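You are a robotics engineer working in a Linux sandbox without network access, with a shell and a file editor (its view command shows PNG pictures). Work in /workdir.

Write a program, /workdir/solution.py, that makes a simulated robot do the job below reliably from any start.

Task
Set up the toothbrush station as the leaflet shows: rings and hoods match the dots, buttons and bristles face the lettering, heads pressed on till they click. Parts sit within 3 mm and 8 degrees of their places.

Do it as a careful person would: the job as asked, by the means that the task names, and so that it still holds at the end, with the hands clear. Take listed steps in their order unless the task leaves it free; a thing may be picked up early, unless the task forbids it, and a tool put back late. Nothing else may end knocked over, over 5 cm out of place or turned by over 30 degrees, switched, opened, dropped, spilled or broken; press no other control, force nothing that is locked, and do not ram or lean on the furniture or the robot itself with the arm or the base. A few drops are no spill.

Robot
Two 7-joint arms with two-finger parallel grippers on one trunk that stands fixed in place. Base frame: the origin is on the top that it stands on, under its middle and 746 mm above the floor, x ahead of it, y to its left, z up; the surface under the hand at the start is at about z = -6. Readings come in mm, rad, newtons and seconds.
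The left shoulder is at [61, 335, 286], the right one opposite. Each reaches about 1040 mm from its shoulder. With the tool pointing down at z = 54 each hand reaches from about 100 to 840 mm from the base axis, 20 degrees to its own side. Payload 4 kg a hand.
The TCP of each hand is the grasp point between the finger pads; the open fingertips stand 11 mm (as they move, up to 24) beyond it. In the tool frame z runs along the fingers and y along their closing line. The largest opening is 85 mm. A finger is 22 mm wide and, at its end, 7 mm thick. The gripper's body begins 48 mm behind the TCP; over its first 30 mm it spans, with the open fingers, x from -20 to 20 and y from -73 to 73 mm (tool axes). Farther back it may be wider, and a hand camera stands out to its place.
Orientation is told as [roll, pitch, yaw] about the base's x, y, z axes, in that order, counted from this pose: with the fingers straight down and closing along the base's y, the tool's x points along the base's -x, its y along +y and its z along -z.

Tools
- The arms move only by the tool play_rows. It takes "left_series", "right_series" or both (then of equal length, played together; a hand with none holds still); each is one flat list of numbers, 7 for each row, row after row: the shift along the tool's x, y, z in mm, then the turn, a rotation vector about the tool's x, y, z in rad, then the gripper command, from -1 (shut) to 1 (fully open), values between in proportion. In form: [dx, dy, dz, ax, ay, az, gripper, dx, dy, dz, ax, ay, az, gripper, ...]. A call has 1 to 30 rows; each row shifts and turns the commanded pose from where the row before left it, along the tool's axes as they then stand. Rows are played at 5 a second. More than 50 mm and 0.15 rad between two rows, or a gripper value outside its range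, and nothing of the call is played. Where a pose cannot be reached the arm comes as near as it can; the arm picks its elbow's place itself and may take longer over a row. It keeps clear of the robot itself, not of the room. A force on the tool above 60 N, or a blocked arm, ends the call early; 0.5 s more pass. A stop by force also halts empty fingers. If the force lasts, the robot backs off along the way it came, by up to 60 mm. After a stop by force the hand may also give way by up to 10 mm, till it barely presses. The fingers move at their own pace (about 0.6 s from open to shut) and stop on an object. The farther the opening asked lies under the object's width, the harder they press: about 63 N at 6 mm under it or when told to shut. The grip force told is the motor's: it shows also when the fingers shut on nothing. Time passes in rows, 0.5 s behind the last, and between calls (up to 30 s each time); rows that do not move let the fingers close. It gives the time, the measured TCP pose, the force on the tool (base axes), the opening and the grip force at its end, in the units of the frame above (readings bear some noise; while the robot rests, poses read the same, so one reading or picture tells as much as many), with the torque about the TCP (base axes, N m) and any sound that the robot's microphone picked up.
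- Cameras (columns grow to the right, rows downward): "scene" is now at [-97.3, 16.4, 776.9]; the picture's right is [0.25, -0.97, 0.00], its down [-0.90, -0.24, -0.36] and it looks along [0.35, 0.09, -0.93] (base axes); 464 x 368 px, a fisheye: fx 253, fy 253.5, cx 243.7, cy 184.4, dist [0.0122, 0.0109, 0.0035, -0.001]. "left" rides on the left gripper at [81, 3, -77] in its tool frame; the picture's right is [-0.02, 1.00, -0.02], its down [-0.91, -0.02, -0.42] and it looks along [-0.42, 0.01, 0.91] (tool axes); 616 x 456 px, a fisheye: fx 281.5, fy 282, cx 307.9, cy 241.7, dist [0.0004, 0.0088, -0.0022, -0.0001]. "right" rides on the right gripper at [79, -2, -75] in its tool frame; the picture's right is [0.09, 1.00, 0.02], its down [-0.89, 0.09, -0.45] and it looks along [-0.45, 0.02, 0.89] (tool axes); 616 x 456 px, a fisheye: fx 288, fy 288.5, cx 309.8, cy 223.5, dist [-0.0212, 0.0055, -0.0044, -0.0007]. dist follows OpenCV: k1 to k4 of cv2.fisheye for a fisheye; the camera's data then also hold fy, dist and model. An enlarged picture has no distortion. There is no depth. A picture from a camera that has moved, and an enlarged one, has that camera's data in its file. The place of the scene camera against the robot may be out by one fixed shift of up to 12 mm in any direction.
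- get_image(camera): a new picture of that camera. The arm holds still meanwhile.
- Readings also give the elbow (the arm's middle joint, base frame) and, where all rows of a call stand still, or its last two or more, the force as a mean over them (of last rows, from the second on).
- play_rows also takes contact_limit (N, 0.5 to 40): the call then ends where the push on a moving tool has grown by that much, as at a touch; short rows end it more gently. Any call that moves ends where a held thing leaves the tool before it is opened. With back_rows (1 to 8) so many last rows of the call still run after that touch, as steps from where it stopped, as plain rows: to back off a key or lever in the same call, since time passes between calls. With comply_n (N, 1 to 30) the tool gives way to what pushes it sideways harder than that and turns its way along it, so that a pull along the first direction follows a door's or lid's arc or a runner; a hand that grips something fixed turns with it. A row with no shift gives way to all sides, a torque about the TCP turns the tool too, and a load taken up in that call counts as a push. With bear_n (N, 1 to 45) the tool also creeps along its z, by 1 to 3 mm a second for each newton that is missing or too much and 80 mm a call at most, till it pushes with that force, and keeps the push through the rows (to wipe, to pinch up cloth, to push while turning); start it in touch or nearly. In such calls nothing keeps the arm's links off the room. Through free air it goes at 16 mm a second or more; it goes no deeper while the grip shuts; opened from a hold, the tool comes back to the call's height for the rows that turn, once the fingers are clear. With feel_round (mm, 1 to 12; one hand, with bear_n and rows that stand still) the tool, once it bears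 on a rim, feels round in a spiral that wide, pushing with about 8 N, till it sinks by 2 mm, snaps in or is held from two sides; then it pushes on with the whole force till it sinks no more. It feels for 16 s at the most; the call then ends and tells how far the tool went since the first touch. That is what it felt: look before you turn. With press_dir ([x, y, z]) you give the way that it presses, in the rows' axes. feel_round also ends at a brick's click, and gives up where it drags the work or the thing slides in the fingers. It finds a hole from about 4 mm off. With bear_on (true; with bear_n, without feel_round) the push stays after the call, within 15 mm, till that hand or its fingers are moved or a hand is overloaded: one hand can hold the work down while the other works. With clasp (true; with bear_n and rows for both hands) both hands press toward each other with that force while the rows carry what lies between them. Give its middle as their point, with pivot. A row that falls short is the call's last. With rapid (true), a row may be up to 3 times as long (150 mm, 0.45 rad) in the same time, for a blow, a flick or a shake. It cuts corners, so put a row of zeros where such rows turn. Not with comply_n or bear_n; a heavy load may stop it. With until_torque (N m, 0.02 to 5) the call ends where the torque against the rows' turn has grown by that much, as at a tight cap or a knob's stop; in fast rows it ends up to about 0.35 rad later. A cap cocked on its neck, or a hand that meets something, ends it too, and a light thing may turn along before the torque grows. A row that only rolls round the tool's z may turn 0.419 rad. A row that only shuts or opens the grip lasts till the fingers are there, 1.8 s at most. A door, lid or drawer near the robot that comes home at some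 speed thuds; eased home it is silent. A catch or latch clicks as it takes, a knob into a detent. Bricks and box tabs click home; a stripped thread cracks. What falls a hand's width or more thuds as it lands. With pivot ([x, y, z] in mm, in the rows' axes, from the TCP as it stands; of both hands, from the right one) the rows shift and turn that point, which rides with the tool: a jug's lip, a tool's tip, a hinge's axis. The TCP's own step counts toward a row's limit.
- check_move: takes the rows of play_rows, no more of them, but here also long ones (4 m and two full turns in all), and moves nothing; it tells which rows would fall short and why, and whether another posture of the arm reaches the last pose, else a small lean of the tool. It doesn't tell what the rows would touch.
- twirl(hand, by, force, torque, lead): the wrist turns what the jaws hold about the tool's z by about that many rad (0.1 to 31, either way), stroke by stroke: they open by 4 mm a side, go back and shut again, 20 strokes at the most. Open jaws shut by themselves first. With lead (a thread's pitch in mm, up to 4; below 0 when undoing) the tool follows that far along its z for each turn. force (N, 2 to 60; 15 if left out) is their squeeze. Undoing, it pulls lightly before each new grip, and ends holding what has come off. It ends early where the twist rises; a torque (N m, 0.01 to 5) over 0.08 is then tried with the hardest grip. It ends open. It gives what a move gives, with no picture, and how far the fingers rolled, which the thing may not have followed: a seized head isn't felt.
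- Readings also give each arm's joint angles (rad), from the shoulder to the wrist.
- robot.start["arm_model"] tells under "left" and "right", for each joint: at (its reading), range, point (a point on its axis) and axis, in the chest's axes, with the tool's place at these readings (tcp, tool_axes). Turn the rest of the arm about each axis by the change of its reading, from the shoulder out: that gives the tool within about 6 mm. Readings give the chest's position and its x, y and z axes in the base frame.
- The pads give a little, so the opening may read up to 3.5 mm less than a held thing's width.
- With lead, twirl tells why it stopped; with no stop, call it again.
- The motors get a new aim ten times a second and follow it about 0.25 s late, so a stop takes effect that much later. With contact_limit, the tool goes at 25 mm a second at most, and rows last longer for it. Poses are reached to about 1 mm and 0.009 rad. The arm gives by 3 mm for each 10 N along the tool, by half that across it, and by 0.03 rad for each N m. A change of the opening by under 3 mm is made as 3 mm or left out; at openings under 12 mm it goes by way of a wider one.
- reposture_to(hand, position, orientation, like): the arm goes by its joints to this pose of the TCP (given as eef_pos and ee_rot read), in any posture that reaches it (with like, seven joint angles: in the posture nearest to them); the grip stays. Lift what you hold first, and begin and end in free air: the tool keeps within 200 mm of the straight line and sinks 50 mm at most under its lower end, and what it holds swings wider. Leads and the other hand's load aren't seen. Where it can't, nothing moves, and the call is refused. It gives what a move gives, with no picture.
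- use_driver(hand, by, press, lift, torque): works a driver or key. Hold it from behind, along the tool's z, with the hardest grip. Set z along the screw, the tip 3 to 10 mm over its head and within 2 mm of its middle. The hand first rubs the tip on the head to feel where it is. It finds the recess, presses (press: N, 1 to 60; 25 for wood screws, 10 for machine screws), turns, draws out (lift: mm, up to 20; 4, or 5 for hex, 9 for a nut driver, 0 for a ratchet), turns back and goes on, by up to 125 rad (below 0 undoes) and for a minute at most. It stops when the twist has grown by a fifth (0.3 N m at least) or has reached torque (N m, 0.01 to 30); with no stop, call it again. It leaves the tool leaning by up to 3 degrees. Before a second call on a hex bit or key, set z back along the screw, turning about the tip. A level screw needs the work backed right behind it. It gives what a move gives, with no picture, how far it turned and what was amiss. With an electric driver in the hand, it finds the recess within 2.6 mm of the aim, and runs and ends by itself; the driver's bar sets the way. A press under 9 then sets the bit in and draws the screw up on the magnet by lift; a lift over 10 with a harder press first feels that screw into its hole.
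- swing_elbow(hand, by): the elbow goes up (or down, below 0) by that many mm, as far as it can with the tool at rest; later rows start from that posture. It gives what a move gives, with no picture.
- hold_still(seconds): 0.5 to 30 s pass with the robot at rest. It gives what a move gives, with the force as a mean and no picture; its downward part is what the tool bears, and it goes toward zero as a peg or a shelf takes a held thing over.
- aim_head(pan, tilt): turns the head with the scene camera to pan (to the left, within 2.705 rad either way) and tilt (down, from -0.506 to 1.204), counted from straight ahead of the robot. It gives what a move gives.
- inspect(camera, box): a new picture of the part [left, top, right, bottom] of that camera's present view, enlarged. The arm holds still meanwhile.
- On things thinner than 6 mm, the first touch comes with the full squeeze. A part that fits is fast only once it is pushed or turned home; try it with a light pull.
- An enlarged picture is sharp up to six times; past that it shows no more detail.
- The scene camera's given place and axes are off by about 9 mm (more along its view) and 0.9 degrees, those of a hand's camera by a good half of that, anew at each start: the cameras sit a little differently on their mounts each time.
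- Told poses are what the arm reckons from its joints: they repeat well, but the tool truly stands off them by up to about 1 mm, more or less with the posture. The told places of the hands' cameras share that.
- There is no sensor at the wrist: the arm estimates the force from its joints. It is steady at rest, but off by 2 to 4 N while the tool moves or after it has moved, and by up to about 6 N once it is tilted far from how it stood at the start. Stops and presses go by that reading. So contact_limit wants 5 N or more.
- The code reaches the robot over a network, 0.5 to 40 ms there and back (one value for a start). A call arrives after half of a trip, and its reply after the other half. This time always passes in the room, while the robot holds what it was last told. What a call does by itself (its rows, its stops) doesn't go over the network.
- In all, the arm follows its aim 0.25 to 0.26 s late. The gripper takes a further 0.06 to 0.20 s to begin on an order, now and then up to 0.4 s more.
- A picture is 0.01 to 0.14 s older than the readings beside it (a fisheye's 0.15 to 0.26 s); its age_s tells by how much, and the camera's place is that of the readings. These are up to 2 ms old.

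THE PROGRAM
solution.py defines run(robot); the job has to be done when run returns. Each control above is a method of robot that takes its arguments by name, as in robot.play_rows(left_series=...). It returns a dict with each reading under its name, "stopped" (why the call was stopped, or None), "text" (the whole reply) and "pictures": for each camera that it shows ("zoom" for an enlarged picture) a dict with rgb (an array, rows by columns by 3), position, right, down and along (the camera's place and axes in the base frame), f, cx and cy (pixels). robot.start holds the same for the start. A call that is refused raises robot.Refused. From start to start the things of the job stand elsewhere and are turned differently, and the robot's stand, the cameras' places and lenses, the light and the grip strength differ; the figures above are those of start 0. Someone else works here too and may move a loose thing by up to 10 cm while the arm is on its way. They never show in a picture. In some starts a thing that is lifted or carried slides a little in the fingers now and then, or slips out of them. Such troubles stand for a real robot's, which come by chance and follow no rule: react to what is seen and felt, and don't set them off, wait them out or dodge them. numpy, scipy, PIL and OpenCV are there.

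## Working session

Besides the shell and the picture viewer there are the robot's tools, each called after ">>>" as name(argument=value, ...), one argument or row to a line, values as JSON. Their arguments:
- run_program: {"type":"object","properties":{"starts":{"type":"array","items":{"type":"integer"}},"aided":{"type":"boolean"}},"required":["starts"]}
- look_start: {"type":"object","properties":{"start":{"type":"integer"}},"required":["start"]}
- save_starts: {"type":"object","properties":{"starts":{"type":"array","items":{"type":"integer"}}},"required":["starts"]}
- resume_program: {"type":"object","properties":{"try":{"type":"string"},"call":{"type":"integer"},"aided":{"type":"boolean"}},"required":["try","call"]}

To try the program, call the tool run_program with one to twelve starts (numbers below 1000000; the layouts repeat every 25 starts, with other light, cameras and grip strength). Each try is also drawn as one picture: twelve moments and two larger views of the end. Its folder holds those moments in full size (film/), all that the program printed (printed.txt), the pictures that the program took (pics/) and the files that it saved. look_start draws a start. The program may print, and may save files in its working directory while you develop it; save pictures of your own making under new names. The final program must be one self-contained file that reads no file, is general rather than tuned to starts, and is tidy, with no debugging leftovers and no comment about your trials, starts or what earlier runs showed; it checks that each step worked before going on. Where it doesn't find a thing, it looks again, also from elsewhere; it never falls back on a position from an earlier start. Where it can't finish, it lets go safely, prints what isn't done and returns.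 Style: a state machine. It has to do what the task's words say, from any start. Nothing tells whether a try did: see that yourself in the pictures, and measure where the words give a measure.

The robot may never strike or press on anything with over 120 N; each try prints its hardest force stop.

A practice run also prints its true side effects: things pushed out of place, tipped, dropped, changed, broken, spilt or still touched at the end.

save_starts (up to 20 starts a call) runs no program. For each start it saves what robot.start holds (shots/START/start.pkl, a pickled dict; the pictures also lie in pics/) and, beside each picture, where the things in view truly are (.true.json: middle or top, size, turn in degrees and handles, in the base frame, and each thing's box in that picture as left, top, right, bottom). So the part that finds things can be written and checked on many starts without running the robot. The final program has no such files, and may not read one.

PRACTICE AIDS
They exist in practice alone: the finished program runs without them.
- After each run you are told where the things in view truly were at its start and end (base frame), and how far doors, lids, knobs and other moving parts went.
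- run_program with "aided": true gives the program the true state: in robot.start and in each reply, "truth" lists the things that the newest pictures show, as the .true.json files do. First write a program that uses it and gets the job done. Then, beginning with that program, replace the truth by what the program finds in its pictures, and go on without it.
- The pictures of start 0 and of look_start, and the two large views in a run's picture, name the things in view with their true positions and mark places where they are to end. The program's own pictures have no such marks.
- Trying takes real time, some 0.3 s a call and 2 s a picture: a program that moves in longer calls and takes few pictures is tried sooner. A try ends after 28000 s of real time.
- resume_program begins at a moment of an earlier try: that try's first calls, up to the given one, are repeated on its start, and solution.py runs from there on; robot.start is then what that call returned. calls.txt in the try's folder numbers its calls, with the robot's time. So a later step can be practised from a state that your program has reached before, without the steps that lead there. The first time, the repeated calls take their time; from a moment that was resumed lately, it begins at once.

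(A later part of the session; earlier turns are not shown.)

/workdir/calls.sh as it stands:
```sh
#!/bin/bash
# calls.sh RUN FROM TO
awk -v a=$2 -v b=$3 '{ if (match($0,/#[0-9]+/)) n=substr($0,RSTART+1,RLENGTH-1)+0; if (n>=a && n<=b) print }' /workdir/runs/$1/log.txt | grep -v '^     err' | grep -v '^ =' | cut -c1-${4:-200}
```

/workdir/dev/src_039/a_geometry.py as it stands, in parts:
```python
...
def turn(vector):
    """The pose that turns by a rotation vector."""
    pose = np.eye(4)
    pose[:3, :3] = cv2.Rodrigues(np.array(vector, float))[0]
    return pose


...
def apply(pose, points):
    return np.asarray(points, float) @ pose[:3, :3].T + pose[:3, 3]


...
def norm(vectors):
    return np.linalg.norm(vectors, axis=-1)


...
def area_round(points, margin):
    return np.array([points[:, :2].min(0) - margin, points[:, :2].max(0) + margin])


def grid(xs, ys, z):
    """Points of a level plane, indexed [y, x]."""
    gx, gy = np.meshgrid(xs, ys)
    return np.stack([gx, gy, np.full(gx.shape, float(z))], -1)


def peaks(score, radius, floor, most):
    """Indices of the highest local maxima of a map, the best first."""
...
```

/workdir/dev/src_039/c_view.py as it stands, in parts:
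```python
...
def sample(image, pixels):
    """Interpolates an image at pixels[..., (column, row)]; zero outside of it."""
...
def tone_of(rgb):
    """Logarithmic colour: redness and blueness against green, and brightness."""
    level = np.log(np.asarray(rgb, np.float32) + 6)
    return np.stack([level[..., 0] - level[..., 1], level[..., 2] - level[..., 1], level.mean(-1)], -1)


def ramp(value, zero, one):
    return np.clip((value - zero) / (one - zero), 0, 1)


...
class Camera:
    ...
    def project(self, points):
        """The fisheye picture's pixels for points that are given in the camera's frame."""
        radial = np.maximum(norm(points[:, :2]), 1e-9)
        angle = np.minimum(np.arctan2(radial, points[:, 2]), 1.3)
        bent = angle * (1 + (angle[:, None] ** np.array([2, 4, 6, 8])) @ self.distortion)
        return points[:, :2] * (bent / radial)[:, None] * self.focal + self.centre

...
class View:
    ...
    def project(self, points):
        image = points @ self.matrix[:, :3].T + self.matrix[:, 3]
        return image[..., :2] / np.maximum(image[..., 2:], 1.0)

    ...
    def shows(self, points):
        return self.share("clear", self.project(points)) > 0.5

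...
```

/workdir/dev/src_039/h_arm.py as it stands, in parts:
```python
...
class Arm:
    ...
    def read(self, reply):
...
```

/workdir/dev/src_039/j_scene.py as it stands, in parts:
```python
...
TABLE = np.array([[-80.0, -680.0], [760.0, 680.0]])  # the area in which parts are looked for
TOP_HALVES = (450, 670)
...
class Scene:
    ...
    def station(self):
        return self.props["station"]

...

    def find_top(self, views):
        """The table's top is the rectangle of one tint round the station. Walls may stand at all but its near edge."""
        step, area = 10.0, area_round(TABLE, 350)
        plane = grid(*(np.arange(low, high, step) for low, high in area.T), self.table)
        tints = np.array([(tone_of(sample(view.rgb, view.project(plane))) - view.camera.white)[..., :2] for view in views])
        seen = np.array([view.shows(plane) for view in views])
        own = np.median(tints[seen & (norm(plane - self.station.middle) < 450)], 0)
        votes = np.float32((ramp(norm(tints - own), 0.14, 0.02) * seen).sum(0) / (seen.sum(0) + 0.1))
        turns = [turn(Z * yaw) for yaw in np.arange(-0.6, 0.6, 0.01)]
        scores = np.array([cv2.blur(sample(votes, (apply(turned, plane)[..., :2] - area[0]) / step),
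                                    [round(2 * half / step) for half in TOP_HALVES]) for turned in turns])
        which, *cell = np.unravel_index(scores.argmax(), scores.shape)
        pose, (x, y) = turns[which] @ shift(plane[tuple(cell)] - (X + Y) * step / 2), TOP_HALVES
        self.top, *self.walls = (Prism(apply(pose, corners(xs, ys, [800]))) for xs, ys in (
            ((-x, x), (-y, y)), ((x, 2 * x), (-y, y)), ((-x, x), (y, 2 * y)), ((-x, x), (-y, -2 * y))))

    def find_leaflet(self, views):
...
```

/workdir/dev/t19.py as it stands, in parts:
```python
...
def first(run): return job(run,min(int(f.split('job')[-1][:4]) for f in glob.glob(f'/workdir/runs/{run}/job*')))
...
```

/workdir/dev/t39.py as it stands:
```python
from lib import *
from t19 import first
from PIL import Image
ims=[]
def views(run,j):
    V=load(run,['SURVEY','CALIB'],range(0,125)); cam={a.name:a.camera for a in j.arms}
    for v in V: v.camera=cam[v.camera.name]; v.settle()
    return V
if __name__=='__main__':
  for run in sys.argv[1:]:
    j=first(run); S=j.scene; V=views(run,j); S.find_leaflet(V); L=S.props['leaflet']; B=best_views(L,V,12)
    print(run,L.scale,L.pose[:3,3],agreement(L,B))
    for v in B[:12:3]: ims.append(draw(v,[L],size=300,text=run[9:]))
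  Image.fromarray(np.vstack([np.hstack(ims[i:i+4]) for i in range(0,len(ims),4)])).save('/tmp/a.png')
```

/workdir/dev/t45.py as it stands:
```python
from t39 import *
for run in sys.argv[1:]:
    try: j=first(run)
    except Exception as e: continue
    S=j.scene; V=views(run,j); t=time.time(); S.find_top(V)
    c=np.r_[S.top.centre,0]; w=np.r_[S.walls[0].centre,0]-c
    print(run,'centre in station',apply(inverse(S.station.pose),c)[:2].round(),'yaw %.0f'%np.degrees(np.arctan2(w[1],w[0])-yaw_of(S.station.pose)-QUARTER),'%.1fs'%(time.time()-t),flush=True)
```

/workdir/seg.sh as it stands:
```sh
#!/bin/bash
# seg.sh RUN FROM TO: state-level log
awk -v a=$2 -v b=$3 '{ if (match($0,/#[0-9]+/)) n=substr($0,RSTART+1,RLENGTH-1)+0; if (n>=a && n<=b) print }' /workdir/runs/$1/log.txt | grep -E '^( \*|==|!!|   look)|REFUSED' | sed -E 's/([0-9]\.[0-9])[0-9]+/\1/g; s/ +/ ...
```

```bash
cd /workdir && cat src/c_view.py | sed -n 1,22p; sed -n 45,138p src/c_view.py; grep -n "grid" src/*.py | head -3
```

```text
# ---------------------------------------------------------------- pictures

# Vivid paints: hue and its spread in degrees, least saturation.
HUES = {"red": (351, 22, 0.5), "yellow": (285, 13, 0.7), "green": (218, 33, 0.33), "blue": (126, 27, 0.38),
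        "pink": (26, 17, 0.28), "wood": (310, 16, 0.33)}
# Pale paints: redness, blueness and their spread, range of brightness.
GREYS = {"white": (0.07, -0.06, 0.11, -1.0, 2.0), "cream": (0.11, -0.27, 0.17, -1.7, 2.0),
         "bright": (0.07, -0.06, 0.11, 0.2, 2.0), "black": (0.05, -0.02, 0.17, -9.0, -0.8),
         "dark": (0.05, -0.02, 0.13, -9.0, -0.3)}


def sample(image, pixels):
    """Interpolates an image at pixels[..., (column, row)]; zero outside of it."""
    flat = np.asarray(pixels, np.float32).reshape(-1, 2)
    count = len(flat)
    padded = np.zeros((count // 1024 + 1, 1024, 2), np.float32)
    padded.reshape(-1, 2)[:count] = np.clip(flat, -9, 9999)
    values = cv2.remap(image, padded, None, cv2.INTER_LINEAR).astype(np.float32)
    return values.reshape(-1, *image.shape[2:])[:count].reshape(np.shape(pixels)[:-1] + image.shape[2:])


def tone_of(rgb):
    """What is known of one camera: its lens, the errors of its mount and of its arm, its colour cast."""

    def __init__(self, name, picture):
        self.name = name
        self.focal = np.array([picture["f"], picture["fy"]])
        self.centre = np.array([picture["cx"], picture["cy"]])
        self.distortion = np.array(picture["dist"])
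        self.size = np.array(picture["rgb"].shape[1::-1])
        self.correction = np.eye(4)
        self.bias = np.zeros(3)
        self.white = np.zeros(3, np.float32)

    def project(self, points):
        """The fisheye picture's pixels for points that are given in the camera's frame."""
        radial = np.maximum(norm(points[:, :2]), 1e-9)
        angle = np.minimum(np.arctan2(radial, points[:, 2]), 1.3)
        bent = angle * (1 + (angle[:, None] ** np.array([2, 4, 6, 8])) @ self.distortion)
        return points[:, :2] * (bent / radial)[:, None] * self.focal + self.centre

    def box(self, points):
        """The square of the fisheye picture round such points."""
        pixels = self.project(points)
        half = np.clip(np.ptp(pixels, axis=0).max() / 2, 30, self.size[1] / 2 - 20)
        middle = np.clip((pixels.min(0) + pixels.max(0)) / 2, half, self.size - half)
        return [float(v) for v in (*(middle - half), *(middle + half))]


def told_pose(picture):
    pose = shift(picture["position"])
    axes = np.array([picture["right"], picture["down"], picture["along"]]).T
    pose[:3, :3] = Rotation.from_matrix(axes).as_matrix()
    return pose


class View:
    """An enlarged (pinhole) picture. screens are the solids of the robot that stand in it."""

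    def __init__(self, camera, picture, screens=()):
        self.camera = camera
        self.told = told_pose(picture)
        self.focal = picture["f"]
        self.centre = np.array([picture["cx"], picture["cy"]])
        self.rgb = cv2.GaussianBlur(picture["rgb"], (0, 0), 0.8)
        self.size = np.array(self.rgb.shape[1::-1])
        self.screens = list(screens)
        self.settle()

    def settle(self):
        """Takes over what is now known of the camera."""
        self.put(shift(self.camera.bias) @ self.told @ self.camera.correction)
        self.layers = {}

    def put(self, pose):
        lens = np.array([[self.focal, 0, self.centre[0]], [0, self.focal, self.centre[1]], [0, 0, 1]])
        self.pose, self.eye, self.matrix = pose, pose[:3, 3], lens @ inverse(pose)[:3]

    def moved(self, change):
        twin = copy.copy(self)
        twin.put(change @ self.pose)
        twin.screens = [solid.moved(change) for solid in self.screens]
        return twin

    def layer(self, paint):
        """How much each pixel looks like a paint, from 0 to 255; "clear" is 255 where no screen stands.

        Black that fringes a screen counts as a part of it."""
        if not self.layers:
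            clear = self.layers["clear"] = np.full(self.rgb.shape[:2], 255, np.uint8)
            for solid in self.screens:
                cv2.fillConvexPoly(clear, cv2.convexHull(self.project(solid.points).astype(np.int32)), 0)
            tone = tone_of(self.rgb) - self.camera.white
            clear[(cv2.distanceTransform(clear, cv2.DIST_L2, 3) < min(0.1 * self.focal, 50)) & (tone[..., 2] < -0.65)] = 0
            for name, share in likenesses(tone):
                self.layers[name] = (share * clear).astype(np.uint8)
        return self.layers[paint]

    def share(self, paint, pixels):
        return sample(self.layer(paint), pixels) / 255

    def brightness(self, points):
        return tone_of(sample(self.rgb, self.project(points)))[..., 2]

    def project(self, points):
        image = points @ self.matrix[:, :3].T + self.matrix[:, 3]
        return image[..., :2] / np.maximum(image[..., 2:], 1.0)

    def contains(self, pixels, margin=2):
        return ((pixels >= margin) & (pixels < self.size - 1 - margin)).all(-1)

    def shows(self, points):
        return self.share("clear", self.project(points)) > 0.5

    def pixels_per_mm(self, points):
        return self.focal / np.maximum(points @ self.matrix[2, :3] + self.matrix[2, 3], 1.0)
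src/a_geometry.py:116:def grid(xs, ys, z):
src/a_geometry.py:118:    gx, gy = np.meshgrid(xs, ys)
src/d_station.py:9:    plane = grid(np.arange(0, 640, step), np.arange(-500, 500, step), z)
```

```bash
cd /workdir/dev && sed -n 108,133p ../src/a_geometry.py; grep -n "^def apply" -A4 ../src/a_geometry.py; cat > t46.py <<'EOF'
from t39 import *
for run in sys.argv[1:]:
    j=first(run); self=j.scene; V=views(run,j)
    step, area = 10.0, area_round(TABLE, 350)
    plane = grid(*(np.arange(low, high, step) for low, high in area.T), self.table)
    tints = np.array([(tone_of(sample(view.rgb, view.project(plane))) - view.camera.white)[..., :2] for view in V])
    shares = np.array([view.shows(plane) for view in V], float)
    shares /= shares.sum(0) + 0.1
    near = norm(plane - self.station.middle) < 520
    counts, (edges, _) = np.histogramdd(tints[:, near].reshape(-1, 2), 200, [(-1, 1)] * 2, weights=shares[:, near].ravel())
    B=cv2.GaussianBlur(counts, None, 4)
    print(run,len(V),np.isnan(tints).any(),[(edges[list(i)],B[i].round(2)) for i in peaks(B,4,0.2,5)])
    own = edges[list(np.unravel_index(B.argmax(), counts.shape))]
    votes = np.float32((ramp(norm(tints - own), 0.14, 0.02) * shares).sum(0)); print(own,votes.mean(),np.isnan(votes).any())
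    turns = [turn(Z * yaw) for yaw in np.arange(-0.6, 0.6, 0.01)]
    scores = np.array([cv2.blur(sample(votes, (apply(turned, plane)[..., :2] - area[0]) / step),[round(2 * half / step) for half in TOP_HALVES]) for turned in turns])
    print(np.isnan(scores).sum(),np.nanmax(scores))
EOF
python t46.py 039_start36 034_start32 036_start57 038_start11
```

```text
    """Points all round a centre."""
    return centre + radius * unit(corners((-1, 0, 1), (-1, 0, 1), (-1, 0, 1)))


def area_round(points, margin):
    return np.array([points[:, :2].min(0) - margin, points[:, :2].max(0) + margin])


def grid(xs, ys, z):
    """Points of a level plane, indexed [y, x]."""
    gx, gy = np.meshgrid(xs, ys)
    return np.stack([gx, gy, np.full(gx.shape, float(z))], -1)


def peaks(score, radius, floor, most):
    """Indices of the highest local maxima of a map, the best first."""
    score = score.astype(np.float32)
    size = 2 * radius + 1
    top = (score >= cv2.dilate(score, np.ones((size, size), np.uint8))) & (score > floor)
    found = []
    for index in np.argwhere(top)[np.argsort(-score[top])]:
        if all(np.abs(index - other).max() > radius for other in found):
            found.append(index)
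            if len(found) == most:
                break
    return [tuple(index) for index in found]
53:def apply(pose, points):
54-    return np.asarray(points, float) @ pose[:3, :3].T + pose[:3, 3]
55-
56-
57-def rotvec(pose):
039_start36 57 False [(array([-0.17,  0.05]), np.float64(30.61)), (array([ 0.08, -0.07]), np.float64(19.23)), (array([ 0.28, -0.34]), np.float64(1.67))]
[-0.17  0.05] 0.21877675 False
0 0.57281584
034_start32 52 False [(array([-0.07,  0.15]), np.float64(33.82)), (array([ 0.08, -0.08]), np.float64(19.78)), (array([ 0.25, -0.37]), np.float64(1.48))]
[-0.07  0.15] 0.24350415 False
0 0.6322699
036_start57 54 False [(array([-0.09,  0.01]), np.float64(36.29)), (array([ 0.09, -0.08]), np.float64(18.82)), (array([ 0.3 , -0.33]), np.float64(1.66))]
[-0.09  0.01] 0.26047537 False
0 0.66950023
038_start11 52 False [(array([-0.08,  0.08]), np.float64(37.14)), (array([ 0.08, -0.06]), np.float64(18.92)), (array([ 0.29, -0.36]), np.float64(2.33))]
[-0.08  0.08] 0.25450894 False
0 0.6616925
```

```bash
cd /workdir && python - <<'EOF'
s=open('src/j_scene.py').read()
a=s.index('    def find_top'); b=s.index('        which, *cell')
s=s[:a]+'''    def find_top(self, views):
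        """The table's top is the rectangle of the commonest tint round the station. Walls may stand at all but its near edge."""
        step, area = 10.0, area_round(TABLE, 350)
        plane = grid(*(np.arange(low, high, step) for low, high in area.T), self.table)
        tints = np.array([(tone_of(sample(view.rgb, view.project(plane))) - view.camera.white)[..., :2] for view in views])
        shares = np.array([view.shows(plane) for view in views], float)
        shares /= shares.sum(0) + 0.1
        near = norm(plane - self.station.middle) < 480
        counts, (edges, _) = np.histogramdd(tints[:, near].reshape(-1, 2), 200, [(-1, 1)] * 2, weights=shares[:, near].ravel())
        own = edges[list(np.unravel_index(cv2.GaussianBlur(counts, None, 4).argmax(), counts.shape))]
        votes = np.float32((ramp(norm(tints - own), 0.14, 0.02) * shares).sum(0))
        turns = [turn(Z * yaw) for yaw in np.arange(-0.6, 0.6, 0.01)]
        scores = np.array([cv2.blur(sample(votes, (apply(turned, plane)[..., :2] - area[0]) / step),
                                    [round(2 * half / step) for half in TOP_HALVES])
                           * (norm(apply(turned, plane) - self.station.middle) < 130) for turned in turns])
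'''+s[b:]
open('src/j_scene.py','w').write(s)
EOF
cd dev; sed -i 's/< 520/< 480/' t46.py; sed -i '/^    own = /,$d' t46.py; sed -i 's/print(run,len(V).*/print(run[1:3],run[9:],*["%.2f %.2f: %.0f"%(*edges[list(i)],B[i]) for i in peaks(B,4,0.2,2)],sep=" | ")/' t46.py
R=$(ls ../runs | grep -E '^03[4-9]'); A=$(echo "$R" | awk 'NR%2'); B=$(echo "$R" | awk 'NR%2==0'); (python t45.py $A > /tmp/d1.txt 2>&1 & python t45.py $B > /tmp/d2.txt 2>&1; wait); cat /tmp/d1.txt /tmp/d2.txt | sed 's/centre in station//; s/_start/:/; s/ [0-9.]*s$//; s/  */ /g' | sort | paste - - - -;  python t46.py $R | paste - -
```

```text
034:25 [-17. 71.] yaw -0	034:26 [ 3. 68.] yaw -0	034:27 [ 4. 65.] yaw 0	034:28 [-9. 49.] yaw 4
034:29 [-1. 66.] yaw -0	034:31 [-5. 69.] yaw -0	034:32 [-0. 72.] yaw 7	034:34 [ 1. 60.] yaw -0
035:25 [-16. 71.] yaw -0	035:27 [ 4. 65.] yaw 0	035:28 [-9. 49.] yaw 4	035:30 [-1. 68.] yaw -0
036:51 [ 3. 68.] yaw -0	036:53 [-9. 50.] yaw 3	036:54 [-1. 66.] yaw -0	036:56 [ 2. 69.] yaw 0
036:57 [-1. 73.] yaw 7	036:58 [-11. 56.] yaw -2	036:59 [ 1. 70.] yaw -0	037:50 [-17. 70.] yaw -0
037:52 [ 4. 65.] yaw 0	037:55 [-2. 69.] yaw -0	037:59 [ 1. 70.] yaw -0	037:78 [-8. 50.] yaw 3
037:81 [ 1. 68.] yaw 0	038:10 [ 9. 61.] yaw 5	038:11 [ 4. 42.] yaw -0	038:12 [ 6. 63.] yaw 8
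038:13 [13. 54.] yaw 5	038:14 [ 2. 68.] yaw -0	039:35 [ 3. 60.] yaw 4	039:36 [ 4. 42.] yaw -0
039:37 [12. 64.] yaw 9	039:39 [-1. 68.] yaw 0		
34 | 25 | -0.09 -0.01: 32 | 0.08 -0.06: 14	34 | 26 | -0.07 0.02: 33 | 0.08 -0.07: 14
34 | 27 | -0.11 -0.02: 31 | 0.08 -0.08: 14	34 | 28 | -0.10 0.12: 30 | 0.08 -0.06: 15
34 | 29 | -0.05 0.12: 33 | 0.08 -0.07: 15	34 | 31 | -0.13 -0.04: 31 | 0.07 -0.07: 15
34 | 32 | -0.06 0.15: 28 | 0.08 -0.08: 16	34 | 34 | -0.13 0.08: 28 | 0.09 -0.08: 15
35 | 25 | -0.09 -0.01: 32 | 0.08 -0.06: 14	35 | 27 | -0.11 -0.02: 31 | 0.08 -0.08: 14
35 | 28 | -0.10 0.12: 30 | 0.08 -0.06: 15	35 | 30 | -0.11 0.09: 30 | 0.07 -0.07: 15
36 | 51 | -0.10 0.08: 30 | 0.08 -0.08: 14	36 | 53 | -0.04 0.11: 31 | 0.08 -0.07: 15
36 | 54 | -0.13 -0.01: 30 | 0.09 -0.08: 14	36 | 56 | -0.01 0.12: 32 | 0.08 -0.10: 14
36 | 57 | -0.09 0.01: 30 | 0.09 -0.07: 15	36 | 58 | -0.06 0.13: 32 | 0.07 -0.09: 15
36 | 59 | -0.06 0.08: 30 | 0.10 -0.07: 15	37 | 50 | -0.05 0.13: 33 | 0.08 -0.06: 14
37 | 52 | -0.10 0.03: 30 | 0.08 -0.09: 14	37 | 55 | -0.10 0.12: 28 | 0.09 -0.09: 14
37 | 59 | -0.07 0.08: 30 | 0.10 -0.08: 15	37 | 78 | -0.03 0.09: 32 | 0.08 -0.09: 15
37 | 81 | -0.05 0.07: 35 | 0.09 -0.07: 14	38 | 10 | -0.10 0.05: 32 | 0.08 -0.08: 13
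38 | 11 | -0.08 0.08: 31 | 0.08 -0.06: 15	38 | 12 | -0.06 0.02: 34 | 0.07 -0.07: 15
38 | 13 | -0.12 0.10: 29 | 0.08 -0.07: 16	38 | 14 | -0.05 0.11: 33 | 0.07 -0.07: 15
39 | 35 | -0.10 0.05: 31 | 0.07 -0.07: 14	39 | 36 | -0.17 0.05: 26 | 0.08 -0.07: 15
39 | 37 | -0.09 -0.02: 31 | 0.08 -0.07: 15	39 | 39 | -0.02 0.09: 36 | 0.07 -0.07: 14
```

```bash
cd /workdir && ./seg.sh 039_start37 95 470 170 | grep -v inspect
```

```text
== #95 tray right cost 9.7 tilt 0.0 0.0 w 32.8 47 grasp [ 0. 0. 49.7] (517.5 -253.8 -7.0 | 120.3° lean 0.0°) cpu 1.8
#98  * track tray True [-0.4 0.8 -0.1] -0.1° [0.6 0.8] 
#100  * track tray True [ 0.0 0.1 -0.1 ] -0.1° [0.8 0.7] 
#108 #109  * aim tray foot [ 0.9 -0.8 -0.2 ] rot [ 0.2 0.4 -0.1] [0.7 0.3] goal [ 0.4 -0.1 0.0]
 * insert tray [ 0.1 -0.1 -0.1] RELEASE clicks 0
#114  * track tray True [-0.0 0. -0.0] -0.4° [0.7 0.4] 
#120 #123 #127 #131 #135 #139 #143 #146  * examine [('(289.6 327.9 -0.6 | 54.5° lean 0.0°)', '')] rack (259.5 410.3 -6.8 | 110.2° lean 0.0°)
== #146 handle TWIST left cost 9.8 tilt 0.0 0.0 w 29.3 43 grasp [ 0. 0. 136.2] (289.6 327.9 -0.6 | 54.5° lean 0.0°) cpu 2.4
#150  * track handle True [0.5 0.1 0. ] 0.0° [0.8 0.8] 
#152  * track handle True [-0.1 0.0 0.0] 0.0° [0.8 0.8] 
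== #166 handle TWIST left cost 8.5 tilt 0.0 0.0 w 30.1 44 grasp [ 0. 0. 121.6] (228.8 492.1 -0.7 | 91.1° lean 0.0°) cpu 2.2
#170  * track handle False [0. 0. 0.] 0.0° [0.5 0.0] 
#172  * track handle False [0. 0. 0.] 0.0° [0.4 0.0] 
!! approach -> SEARCH #172 handle ['handle']
#175 #179 #183 #187 !! found handle (164.0 449.7 -0.7 | 117.1° lean 0.0°) 
#191 #195 #199 #203 #207 #211 #215  * examine [('(289.5 328.0 -0.6 | 82.4° lean 0.0°)', '')] rack (226.7 389.2 -6.8 | -44.0° lean 0.0°)
== #215 handle TWIST left cost 9.3 tilt 0.0 0.0 w 30.1 44 grasp [ -0. -0. 121.6] (289.5 328.0 -0.6 | 82.4° lean 0.0°) cpu 2.6
#219 !! approach -> SEARCH #219 handle ['handle']
#223 #227 #231 #235 !! found handle (205.7 409.5 -0.7 | 79.0° lean 0.0°) 
#239 #243 #247 #251 #255 #259 #263 #267  * examine [('(205.7 409.5 -0.8 | 79.1° lean 0.0°)', '')] rack (226.6 389.3 -6.8 | -44.0° lean 0.0°)
== #267 handle TWIST left cost 15.4 tilt 0.2 0.2 w 24.7 39 grasp [ 0. -3.2 146.5] (205.7 409.5 -0.8 | 79.1° lean 0.0°) cpu 2.7
#271  * track handle True [-0.1 -0.2 -0.0] 1.1° [0.8 0.9] 
#273  * track handle True [-0.8 0.3 -0.1 ] -0.8° [0.9 0.9] 
== #286 handle DETOUR !! left cost 14.9 tilt 0.2 0.2 w 26.2 33 grasp [ 0. -3.1 136.0] (163.7 449.7 -0.8 | 116.6° lean 0.0°) cpu 2.7
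#290  * track handle True [-5.1 -4.4 -0.0] 9.4° [0.8 0.8] 
#292  * track handle True [-0.3 -0.4 -0.0] 0.2° [0.8 0.8] 
#297 #298 #300 #301 #305 #306  * aim handle foot [ 0.7 0.9 -0.1 ] rot [-0.4 0.4 -0.1] [0.9 0.7] goal [0. 0. 0.]
 * insert handle [-0.2 0.9 -0.2] RELEASE clicks 0
#311  * track handle True [-0.8 0.6 -0.0] 0.2° [0.9 0.9] 
#315 #319 #323 #327 #331  * examine [('(149.0 140.7 -7.0 | 29.5° lean 0.1°)', '')] rack (226.6 389.3 -6.8 | -44.0° lean 0.0°)
#335 #339 #343 #347 #351 #355 #359 #363  * examine [('(205.6 409.5 -0.9 | 132.9° lean 0.0°)', '')] rack (230.3 396.1 -6.8 | -34.3° lean 0.0°)
== #363 handle DETOUR !! left cost 12.2 tilt 0.2 0.2 w 27.0 41 grasp [ 0. -3.1 121.4] (205.6 409.5 -0.9 | 132.9° lean 0.0°) cpu 2.8
#367  * track handle True [-0.7 2.1 -0.0] -0.2° [0.8 0.8] 
#369  * track handle True [-0.5 -0.2 -0.0] -0.4° [0.8 0.8] 
!! grasp -> SEARCH #372 handle ['handle']
#376 #380 #384 !! found handle (205.2 411.8 -0.7 | 133.6° lean 0.0°) 
#388 #392 #396 #400 #404 #408 #412 #416  * examine [('(205.1 411.8 -0.8 | 132.6° lean 0.0°)', '')] rack (230.3 396.2 -6.8 | -34.3° lean 0.0°)
== #416 handle DETOUR !! left cost 18.4 tilt 0.2 0.2 w 27.0 41 grasp [ 0. -3.1 121.4] (205.1 411.8 -0.8 | 132.6° lean 0.0°) cpu 3.0
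#420  * track handle True [ 0.0 -0.2 -0.0] 0.2° [0.8 0.8] 
#422  * track handle True [-0.7 -0.2 -0.1] -0.2° [0.9 0.8] 
#427 #428 #430 #431 #436 #437  * aim handle foot [-0.5 0.4 -0.3 ] rot [-0.2 -0.0 0.3] [0.8 0.6] goal [0. 0. 0.]
 * insert handle [-0.1 0.4 -0.2] RELEASE clicks 0
#442  * track handle True [ 0.4 0.1 -0.0] 0.4° [0.9 0.9] 
== #442 timer left cost 19.5 tilt 0.6 0.6 w 24.9 39 grasp [ 7.8 0. 77.8] (136.2 429.8 -6.8 | -0.0° lean 0.0°) cpu 0.8
#446  * track timer False [0. 0. 0.] 0.0° [0.2 0.1] 
#448  * track timer False [0. 0. 0.] 0.0° [0.3 0.1] 
!! approach -> SEARCH #448 timer ['timer']
#452 #456 !! found timer (124.0 415.9 -6.8 | 0.0° lean 0.0°) 
== #456 timer left cost 17.3 tilt 0.6 0.6 w 24.9 32 grasp [ 7.8 0. 77.8] (124.0 415.9 -6.8 | 0.0° lean 0.0°) cpu 0.8
#460  * track timer True [ 0.8 -0.0 -0.0] 0.0° [0.8 0.7] 
!! EXC approach #461 Halted ['stops so far: 1, the hardest at 98 N', 'stopped in row 4 (left hand): the force on the tool passed its limit at 98 N (the readings are from 
== #461 timer left cost 23.2 tilt 0.6 0.6 w 24.9 39 grasp [ 7.8 0. 77.8] (124.8 415.8 -6.8 | 0.0° lean 0.0°) cpu 0.8
#463  * track timer True [-0.2 0. 0.0] 0.0° [0.8 0.7] 
#465  * track timer True [ 0.0 -0.0 0.1] 0.0° [0.8 0.5] 
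```

```bash
cd /workdir && ./calls.sh 039_start37 152 166 190 | grep '#'; ./calls.sh 039_start37 457 468 420 | grep '^   #'
```

```text
   look #152 APPROACH handle
>> GRASP #152
   #153 252.7 play 1  l [290.5, 328.0, 196.6] [0.004, 0.0, -2.189] F [-0.4, 0.6, -0.2] Tz -0.08 o 43.6 0.1 q [-0.0, -0.0, -0.0, 2.3, -0.0, 0.9, -0.9]  
   #154 255.8 play 13 {'contact_limit': 8} l [290.2, 327.9, 134.6] [0.004, 0.0, -2.189] F [-1.7, -0.1, 0.7] Tz 0.03 o 43.6 0.0 q [-0.0, 0.1, -0.0, 2.4, 0.0, 0.6, -1.0]  
   #155 257.4 play 1  l [290.1, 328.1, 136.0] [0.004, -0.002, -2.189] F [-2.0, 0.9, -0.6] Tz -0.01 o 28.4 53.1 q [-0.0, 0.1, -0.0, 2.4, 0.0, 0.6, -1.0]  
>> TWIST #155
   #156 258.7 play 4  l [291.3, 328.2, 135.9] [0.0, 0.0, -2.189] F [-4.5, 0.9, 29.4] Tz 0.02 o 28.4 53.8 q [-0.0, 0.1, -0.0, 2.4, 0.0, 0.6, -1.0]  
   #157 264.1 play 24  l [292.5, 327.9, 132.2] [0.012, 0.002, -1.957] F [-0.3, 0.4, 19.0] Tz -0.26 o 29.2 54.5 q [0.0, 0.1, 0.0, 2.4, -0.0, 0.6, -1.2]  
   #158 265.0 play 2  l [292.8, 327.9, 132.1] [0.01, 0.002, -1.953] F [-0.6, -0.1, 30.3] Tz -0.2 o 29.2 54.5 q [0.0, 0.1, 0.0, 2.4, -0.0, 0.6, -1.2]  
   #159 270.5 play 24  l [292.5, 328.0, 128.1] [0.014, 0.002, -1.7] F [-0.5, 0.4, 18.8] Tz -0.46 o 30.2 55.0 q [0.1, 0.1, 0.1, 2.4, -0.0, 0.6, -1.4]  
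   #160 271.4 play 2  l [292.9, 328.0, 127.9] [0.012, 0.002, -1.703] F [-2.8, 0.3, 30.9] Tz -0.47 o 30.2 54.2 q [0.1, 0.1, 0.1, 2.4, -0.0, 0.6, -1.4]  
   #161 276.8 play 24  l [292.5, 327.6, 123.7] [0.014, -0.003, -1.457] F [-0.6, -3.9, 17.2] Tz -0.47 o 31.7 55.3 q [0.1, 0.2, 0.1, 2.4, -0.0, 0.5, -1.6]  
   #162 277.7 play 2  l [292.8, 327.9, 123.6] [0.012, -0.003, -1.457] F [-1.8, -4.2, 29.5] Tz -0.46 o 31.7 54.8 q [0.1, 0.2, 0.1, 2.4, -0.0, 0.5, -1.6]  
   #163 283.2 play 24  l [291.3, 328.3, 118.3] [-0.002, 0.0, -1.201] F [-1.1, 2.0, 17.3] Tz -0.65 o 32.0 54.9 q [0.2, 0.2, 0.2, 2.4, -0.1, 0.5, -1.9]  
   #164 284.9 play 2  l [289.7, 328.6, 119.4] [0.002, -0.002, -1.187] F [-0.6, 0.7, -2.2] Tz -0.25 o 32.0 54.9 q [0.2, 0.2, 0.2, 2.4, -0.1, 0.5, -1.9]  
>> RELEASE #164
   #165 286.5 play 1  l [289.7, 328.7, 119.3] [0.002, -0.002, -1.187] F [0.2, 1.1, -1.4] Tz -0.1 o 38.9 0.0 q [0.2, 0.2, 0.2, 2.4, -0.1, 0.5, -1.9]  
   #166 288.7 play 8  l [289.7, 328.8, 202.0] [0.002, -0.002, -1.187] F [-0.4, 1.2, -2.4] Tz -0.03 o 38.9 0.2 q [0.2, -0.0, 0.2, 2.3, 0.0, 0.9, -2.0]  
>> CHOOSE #166
== #166 handle TWIST left cost 8.5 tilt 0.00 0.00 w 30.1 44 grasp [  0.     0.   121.65] (228.8 492.1 -0.7 | 91.1° lean 0.0°) cpu 2.2
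>> APPROACH #166
   #457 823.0 play 1  l [151.2, 494.9, 329.7] [-0.002, 0.1, -1.945] F [0.4, 1.1, -2.3] Tz -0.01 o 32.4 0.1 q [-1.0, -0.4, 0.0, 2.1, 0.0, 1.3, -0.2]  
   #458 825.9 repo 0  l [131.8, 414.3, 329.7] [0.004, -0.648, 2.878] F [0.0, 1.3, -0.1] Tz -0.02 o 32.4 0.0 q [-0.2, -0.1, -0.1, 2.1, 0.2, 1.7, 0.4]  
   #459 827.6 play 6  l [130.9, 414.5, 154.1] [0.004, -0.648, 2.88] F [-0.1, 1.5, -1.2] Tz 0.12 o 32.4 0.1 q [-0.1, 0.3, 0.0, 2.4, 0.3, 1.0, 0.2]  
   #461 828.9 play 5  l [138.0, 413.0, 131.2] [-0.005, -0.496, 2.882] F [1.1, 0.8, -3.2] Tz 0.03 o 32.4 0.0 q [-0.2, 0.2, 0.0, 2.5, 0.3, 0.9, 0.2] stopped in row 4 (left hand): the force on the tool passed its limit at 98 N (the readings are from after the stop); the commanded pose is now the measured one ['stops so far: 1, the hardest at 98 N', 'stopped in row 4 (left hand): the force on the tool passed its limit at
   #462 831.2 play 5  l [132.3, 414.8, 161.7] [-0.007, -0.66, 2.882] F [2.2, 1.0, -1.9] Tz 0.22 o 39.6 0.1 q [-0.1, 0.3, -0.0, 2.4, 0.3, 1.1, 0.2]  ['stops so far: 1, the hardest at 98 N']
   #464 833.0 play 6  l [131.0, 415.4, 97.8] [-0.007, -0.66, 2.882] F [1.2, -0.6, 1.0] Tz 0.24 o 39.6 0.1 q [-0.1, 0.5, 0.0, 2.5, 0.3, 0.8, 0.1]  ['stops so far: 1, the hardest at 98 N']
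   #466 833.9 play 1  l [132.8, 413.9, 97.9] [0.003, -0.656, 2.875] F [-0.9, 1.5, -0.1] Tz 0.22 o 39.6 0.1 q [-0.1, 0.5, 0.0, 2.5, 0.3, 0.8, 0.1]  ['stops so far: 1, the hardest at 98 N']
   #467 835.6 play 6 {'contact_limit': 8} l [132.8, 413.9, 70.4] [0.004, -0.655, 2.876] F [-1.2, 2.2, -0.2] Tz 0.31 o 39.6 0.0 q [-0.1, 0.6, 0.0, 2.5, 0.4, 0.7, 0.1]  ['stops so far: 1, the hardest at 98 N']
   #468 836.7 play 1  l [132.9, 413.9, 70.4] [0.004, -0.655, 2.876] F [-1.0, 1.8, -0.3] Tz 0.27 o 24.8 31.9 q [-0.1, 0.6, 0.0, 2.5, 0.4, 0.7, 0.1]  ['stops so far: 1, the hardest at 98 N']
```

```bash
cd /workdir && cat src/g_hand.py src/i_plan.py
```

```text
# ---------------------------------------------------------------- the hand's body

FULL_OPENING = 85.0


def hand_pose(position, azimuth, tilt=0.0):
    """The tool pointing down with its camera toward azimuth; a tilt above 0 lowers the camera."""
    return standing(position, azimuth) @ turn(Y * tilt) @ turn(X * np.pi)


def tip_reach(opening):
    """How far the fingertips stand beyond the TCP."""
    return np.sqrt(57.0 ** 2 - (opening / 2 - 6) ** 2) - 32.7


@functools.lru_cache(None)
def finger_solids(opening):
    inner, tip = opening / 2, tip_reach(opening)
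    elbow = 69 - 7 * (opening / FULL_OPENING) ** 2
    solids = []
    for side in (-1, 1):
        def plate(half, *section):
            return np.array([(x, side * y, z) for x in (-half, half) for y, z in section])

        pad = side * inner, side * (inner + 7.5)
        solids += [
            Solid("pad", corners((-11, 11), pad, (tip - 38, tip - 3.5)), corners((-7.5, 7.5), pad, [tip])),
            Solid("back", plate(8, (inner + 7, tip - 3), (inner + 14, tip - 6), (inner + 14, tip - 40),
                                (inner + 7, tip - 40))),
            Solid("knuckle", plate(13.5, (inner + 1, tip - 38), (inner + 14, tip - 37), (inner + 30, tip - 43),
                                   (inner + 33, tip - 52), (inner + 1, tip - 52))),
            Solid("link", plate(19.5, (inner + 19, tip - 51), (inner + 24, tip - 44), (inner + 32, tip - 47),
                                (elbow + 6, -88), (elbow - 6, -94))),
            Solid("link", plate(19.5, (inner + 1, tip - 40), (inner + 13, tip - 40), (inner + 14, tip - 48),
                                (20, -80), (7, -76)))]
    return solids


PALM = Solid("palm", corners((-19, 19), (-22, 22), [-49]), corners((-19, 19), (-42, 42), (-75, -100)))
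BODY_SOLIDS = [
    PALM,
    lathe("wrist", (-92, 38), (-260, 40), (-330, 48)),
    Solid("plug", corners((-58, -33), (-18, 18), (-83, -122))),
    Solid("camera", corners((62, 98), (-16, 16), (-76, -118))),
    Solid("visor", corners((30, 78), (-46, 46), (-133, -175)))]


@functools.lru_cache(None)
def hand_skin(opening):
    """Points all over the hand, in the tool's frame."""
    return np.vstack([solid.skin(8 if solid.paint == "link" else 4) for solid in finger_solids(opening)]
                     + [solid.skin(12) for solid in BODY_SOLIDS])


def lowest_point(pose, opening):
    return (hand_skin(round(opening)) @ pose[2, :3]).min() + pose[2, 3]
# ---------------------------------------------------------------- choosing a grasp

TILTS = (0.0, -0.25, 0.25, -0.5, 0.5, -0.65, 0.65, -0.8, 0.8, -2.35, 2.35)
SPARE_TILTS = tuple(side * tilt for tilt in (1.05, 1.3, QUARTER, 1.85, 2.1, 2.6, 2.9) for side in (-1, 1)) + (np.pi,)
CANTS = (-0.2, 0.2, -0.35, 0.35)
ROOM_TO_LEAN = np.array([[-200.0, -640.0], [600.0, 470.0]])

# The tool's azimuth in a part's frame (None: whichever is level), the width between the pads, the point between them.
# roll turns the grip about the part's x.
Grip = collections.namedtuple("Grip", "azimuth width point cost roll", defaults=[0])
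GRIPS = {
    "timer": [Grip(0, 24, (0, 0, 65), 0)],
    "beaker": [Grip(0, 53.5, (0, 0, 66), 0)],
    "ring": [Grip(0, 21.4, (0, 0, 4.4), 0)],
    "tray": [Grip(0, 31.6, (x, 0, 36), abs(x) / 10) for x in (0, -30, 30)],
    "hood": [Grip(0, 22.5, (0, 0, 17), 0), Grip(QUARTER, 19.3, (0, 0, 17), 0)],
    "handle": [Grip(quarters * QUARTER, (29, 26)[quarters % 2] - narrowing, (0, 0, z), cost)
               for z, narrowing, cost in ((105, 0, 0), (119, 0.8, 1.5), (129, 2.2, 3)) for quarters in range(4)],
    "head": [Grip(side * QUARTER, 11.5, (0, 0, 63), 0) for side in (-1, 1)],
}
# Grips that do for setting a part down elsewhere, though not for seating it.
SPARE_GRIPS = {
    "timer": [Grip(0, 24, (0, 0, 7), 1)],
    "ring": [Grip(azimuth, 8.8, (0, 0, 4.4), 2, QUARTER) for azimuth in (0, np.pi)],
    "hood": [Grip(azimuth, 29, (0, 0, 14.5), 2, QUARTER) for azimuth in (0, np.pi)],
    "beaker": [Grip(0, 48, (0, 0, 16), 1)],
    "tray": [Grip(azimuth, width, (47, 0, 17), 1, roll) for azimuth in (0, np.pi) for width, roll in ((31, 0), (34, QUARTER))],
    "handle": [Grip(quarters * QUARTER, (29, 26)[quarters % 2], (0, 0, z), 2) for z in (25, 65) for quarters in range(4)],
    "head": [Grip(0, 15.5, (0, -4.6, 63), 3), Grip(np.pi, 15.5, (0, -4.6, 63), 3), Grip(None, 11.8, (0, 0, 27), 6)],
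}

# pose is the tool's in the part's frame.
Grasp = collections.namedtuple("Grasp", "cost pose width spare")
# spin turns the part's frame into the one that the grasp is counted from.
Hold = collections.namedtuple("Hold", "cost spin opening")
NO_HOLD = Hold(np.inf, None, None)


class Move(collections.namedtuple("Move", "cost arm part spin grasp goal width opening")):
    """How a part gets to a goal pose. grasp is the tool's pose in the part's frame, turned by spin."""

    @property
    def pick(self):
        return self.part.pose @ self.spin @ self.grasp

    @property
    def clearance(self):
        """How far above the pick the open fingers are clear of the part."""
        return self.part.top + 8 - lowest_point(self.pick, self.opening)


def centred(held, grasp):
    """A part's pose in the tool's frame once the pads have squared it and brought it to their middle."""
    planned = inverse(grasp)
    return shift((held - planned)[:3, 3] * (1, 0, 1)) @ planned


class Prism:
    """The upright block with rounded corners that holds some points and all below them.

    berth is the room to be left round it for being known only roughly."""

    def __init__(self, points, berth=0.0):
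        flat = points[:, :2].astype(np.float32)
        centre, size, angle = cv2.minAreaRect(flat)
        spare = max(size[0] * size[1] - cv2.contourArea(cv2.convexHull(flat)), 0)
        self.centre = np.array(centre)
        self.axes = turn(Z * np.radians(angle))[:2, :2]
        self.corner = min(np.sqrt(spare / (4 - np.pi)), min(size) / 2)
        self.core = np.array(size) / 2 - self.corner
        self.top = points[:, 2].max()
        self.berth = berth
        self.bounds = [*(flat.min(0) - berth - 18).tolist(), *(points.max(0) + berth + (18, 18, 7)).tolist()]

    def beside(self, points):
        offsets = np.abs((points[..., :2] - self.centre) @ self.axes) - self.core
        return norm(np.maximum(offsets, 0)) + np.minimum(offsets.max(-1), 0) - self.corner - self.berth

    def gap(self, points):
        """The least room between the block and points; heights are known well and count double."""
        above = 2 * (points[:, 2] - self.top) - self.berth
        low = above < 30
        return np.maximum(self.beside(points[low]), above[low]).min(initial=30.0)


def crowding(points, prisms):
    """The cost of coming so near to things; infinite at a touch."""
    (near, right, bottom), (far, left, _) = points.min(0).tolist(), points.max(0).tolist()
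    cost = 0.0
    for prism in prisms:
        low_x, low_y, high_x, high_y, high_z = prism.bounds
        if low_x < far and low_y < left and near < high_x and right < high_y and bottom < high_z:
            gap = prism.gap(points)
            if gap < 1.5:
                return np.inf
            cost += (max(14 - gap, 0) / 7) ** 2
    return cost


def route(arm, goal, body, prisms, least, via=()):
    """Poses from above the tool to above a goal, just so high that body (tool frame) passes over all things."""
    poses = arm.arc(goal)
    if len(via):
        knots = np.vstack([arm.aim[:3, 3], via, goal[:3, 3]])[:, :2]
        ways = np.r_[0, np.cumsum(norm(np.diff(knots, axis=0)))]
        poses = arm.arc(goal, ways[-1] / 35)
        for pose, way in zip(poses, np.linspace(0, ways[-1], len(poses))):
            pose[:2, 3] = [np.interp(way, ways, column) for column in knots.T]
    heights = []
    for pose in poses:
        points = apply(pose, body)
        rise = least - points[:, 2].min()
        for prism in prisms:
            rise = max(rise, prism.top + 22 - points[prism.beside(points) < 35, 2].min(initial=np.inf))
        while rise < 0 and arm.posture(shift(Z * rise) @ pose) is None:
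            rise += 15
        heights.append(pose[2, 3] + rise)
    heights[0], heights[-1] = max(heights[0], arm.aim[2, 3]), max(heights[-1], goal[2, 3])
    steps = np.arange(len(poses))
    heights = (heights - 50 * np.abs(steps - steps[:, None])).max(1)
    return [at_height(pose, z) for pose, z in zip(poses, heights)]


def strain(arm, pose):
    """The cost of an arm's posture at a pose, to which it comes straight down; infinite out of reach."""
    overhead = None if arm.posture(pose) is None else arm.overhead(pose)
    if overhead is None:
        return np.inf
    above = [at_height(pose, min(pose[2, 3] + rise, 290)) for rise in (50, 110)]
    postures = [arm.posture(between) for between in (pose, *above, overhead)]
    if any(posture is None for posture in postures):
        return np.inf
    _, _, _, bend, twist, _, roll = np.array(postures).T
    wrist = (arm.wrist(pose) + arm.shoulder)[:2]
    low, high = np.minimum(ROOM_TO_LEAN[0], pose[:2, 3] - 40), np.maximum(ROOM_TO_LEAN[1], pose[:2, 3] + 40)
    if np.ptp(roll) > 2 or (wrist < low).any() or (wrist > high).any():
        return np.inf
    lean = np.pi - lean_of(pose)
    return (np.interp(bend.max(), (2.3, 2.42, 2.5), (0, 0.5, 3)) + 2 * max(0.9 - bend.min(), 0) + 2 * max(np.abs(roll).max() - 2.2, 0)
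            + max(np.abs(twist).max() - 1.0, 0) + norm(arm.wrist(pose)) / 500 + 0.2 * abs(roll[0])
            + 1.5 * lean + 0.5 * (lean > 0.1) + 20 * max(lean - 0.85, 0)
            + 6 * sum(not apart(pose, failed, 30, 0.4) for failed in arm.failed))


def grasps_of(part, spare):
    """The ways to hold a part that keep it clear of the palm; with spare also those that can't seat it."""
    skin = np.vstack([solid.skin(8) for solid in part.shape.solids])
    level = heading(part.pose[2, :3])
    found = []
    for grip in GRIPS[part.kind] + SPARE_GRIPS.get(part.kind, []) * spare:
        width = grip.width * part.scale
        azimuths = (level, level + np.pi) if grip.azimuth is None else (grip.azimuth,)
        for azimuth, tilt in itertools.product(azimuths, TILTS + SPARE_TILTS * spare):
            pose = (shift(np.array(grip.point) * part.scale) @ turn(X * grip.roll) @ hand_pose((0, 0, 0), azimuth, tilt)
                    @ shift(Z * (11 - tip_reach(width))))
            if not PALM.holds(apply(inverse(pose), skin)).any():
                found.append(Grasp(grip.cost, pose, width, grip not in GRIPS[part.kind] or tilt not in TILTS))
    return found


def overreach(pose, width, part):
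    """How far the tool has to be raised from a pose so that the fingers, open or shut, stay above a part's foot."""
    return max(part.bottom + 2 - min(lowest_point(pose, width + room) for room in (0, 20)), 0)


def raised(grasp, part):
    """A grasp drawn up just so far that the fingers don't reach under the part."""
    return grasp._replace(pose=shift(part.pose[2, :3] * overreach(part.pose @ grasp.pose, grasp.width, part)) @ grasp.pose)


@functools.lru_cache(None)
def spins(kind):
    return np.array([turn(Z * 2 * np.pi * index / SYMMETRY[kind]) for index in range(SYMMETRY[kind])])


def best_hold(arm, part, grasp, prisms):
    """How an arm can best shut or open its hand on a part with a grasp."""
    turns = spins(part.kind)
    poses = part.pose @ turns @ grasp.pose
    options = []
    for index in np.flatnonzero((np.abs(poses[:, 2, 1]) < 0.36) & (poses[:, 2, 2] < -0.55)):
        lack = overreach(poses[index], grasp.width, part)
        pose = shift(Z * lack) @ poses[index]
        if lack < 14:
            options.append((strain(arm, pose) + 15 * abs(pose[2, 1]), turns[index], pose))
    best = NO_HOLD
    for cost, spin, pose in sorted(options, key=lambda option: option[0]):
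        if cost >= best.cost:
            break
        sight = np.linspace(part.middle, (pose @ arm.mount)[:3, 3] + Z * 20, 24)[3:]
        cost += min(crowding(sight, prisms), 30 / part.shape.radius)
        for room, extra in ((14, 0), (7, 0.7)):
            opening = round(grasp.width + room + 20 * abs(pose[2, 1]))
            total = cost + extra + crowding(apply(pose, hand_skin(opening)), prisms)
            best = Hold(total, spin, opening) if total < best.cost else best
    return best


def plan_move(part, goals, obstacles, stops=(), seating=True):
    """The first Move of the cheapest sequence that brings a part to one of the goals, or None.

    On its way the part may be set down at stops. obstacles holds the prisms for each arm."""
    poses = [*goals, *stops]
    spare = bool(stops) or not seating
    grasps = grasps_of(part, spare)
    off_centre = [grasp._replace(pose=grasp.pose @ shift(X * x), spare=True) for grasp in grasps for x in (-6, 6)]
    canted = [Grasp(grasp.cost, grasp.pose @ shift(Z * 11) @ turn(X * cant) @ shift(Z * -11), grasp.width + 8 * abs(cant), True)
              for grasp in grasps for cant in CANTS]
    for some in (grasps, off_centre, canted)[:3 if spare else 1]:
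        ways = [(arm, grasp, best_hold(arm, part, grasp, obstacles[arm])) for arm in obstacles for grasp in some]
        ways = [(arm, grasp, pick) for arm, grasp, pick in ways if pick.cost < np.inf]
        if ways:
            break
    else:
        return None
    ways += [(arm, grasp, NO_HOLD) for arm in obstacles for grasp in grasps
             if stops and not any(arm is way[0] and grasp is way[1] for way in ways)]
    holds = [[NO_HOLD if seating and grasp.spare and index < len(goals) else best_hold(arm, part.at(pose), grasp, obstacles[arm])
              for arm, grasp, _ in ways] for index, pose in enumerate(poses)]
    costs = np.array([[hold.cost for hold in row] for row in holds])
    efforts = np.array([5 + grasp.cost for _, grasp, _ in ways])
    onward = np.where(np.arange(len(poses)) < len(goals), 0, np.inf)[:, None]
    for _ in range(3):
        onward = np.minimum(onward, (costs + efforts + (costs + onward).min(0)).min(1, keepdims=True))
    spots = np.array(poses)[:, None, :3, 3]
    way = norm(spots - part.middle) + seating * norm(spots - spots[0])
    totals = efforts + [pick.cost for *_, pick in ways] + way / 200 + costs + onward
    if totals.min() == np.inf:
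        return None
    where, which = np.unravel_index(totals.argmin(), totals.shape)
    arm, grasp, pick = ways[which]
    goal = poses[where] @ holds[where][which].spin
    grasp = raised(raised(grasp, part.at(part.pose @ pick.spin)), part.at(goal))
    return Move(totals.min(), arm, part, pick.spin, grasp.pose, goal, grasp.width, pick.opening)


def rock(arm, foot, axis, cycles, twist=0.0, rise=0.0, swivel=0.0):
    """Rocks a held handle about an axis through its foot while turning it, raising it or swivelling it to and fro."""
    arm.move(*(shift(foot + Z * rise * share) @ turn(axis * 0.06 * np.sin(2 * np.pi * cycles * share))
               @ turn(Z * (twist * share + swivel * np.sin(6 * np.pi * share))) @ shift(-foot) @ arm.aim
               for share in np.linspace(0, 1, 8 * cycles + 1)))


def untwist(handle, rack):
    """The turn that frees a handle, which jams in its socket unless it stands about square; 0 if it is free."""
    askew = wrap(yaw_of(handle.pose) - yaw_of(rack.pose), np.pi)
    askew, play = (askew, 0.25) if abs(askew) < 1 else (wrap(askew, QUARTER), 0.07)
    return -askew - 0.04 * np.sign(askew) if abs(askew) > play else 0.0
```

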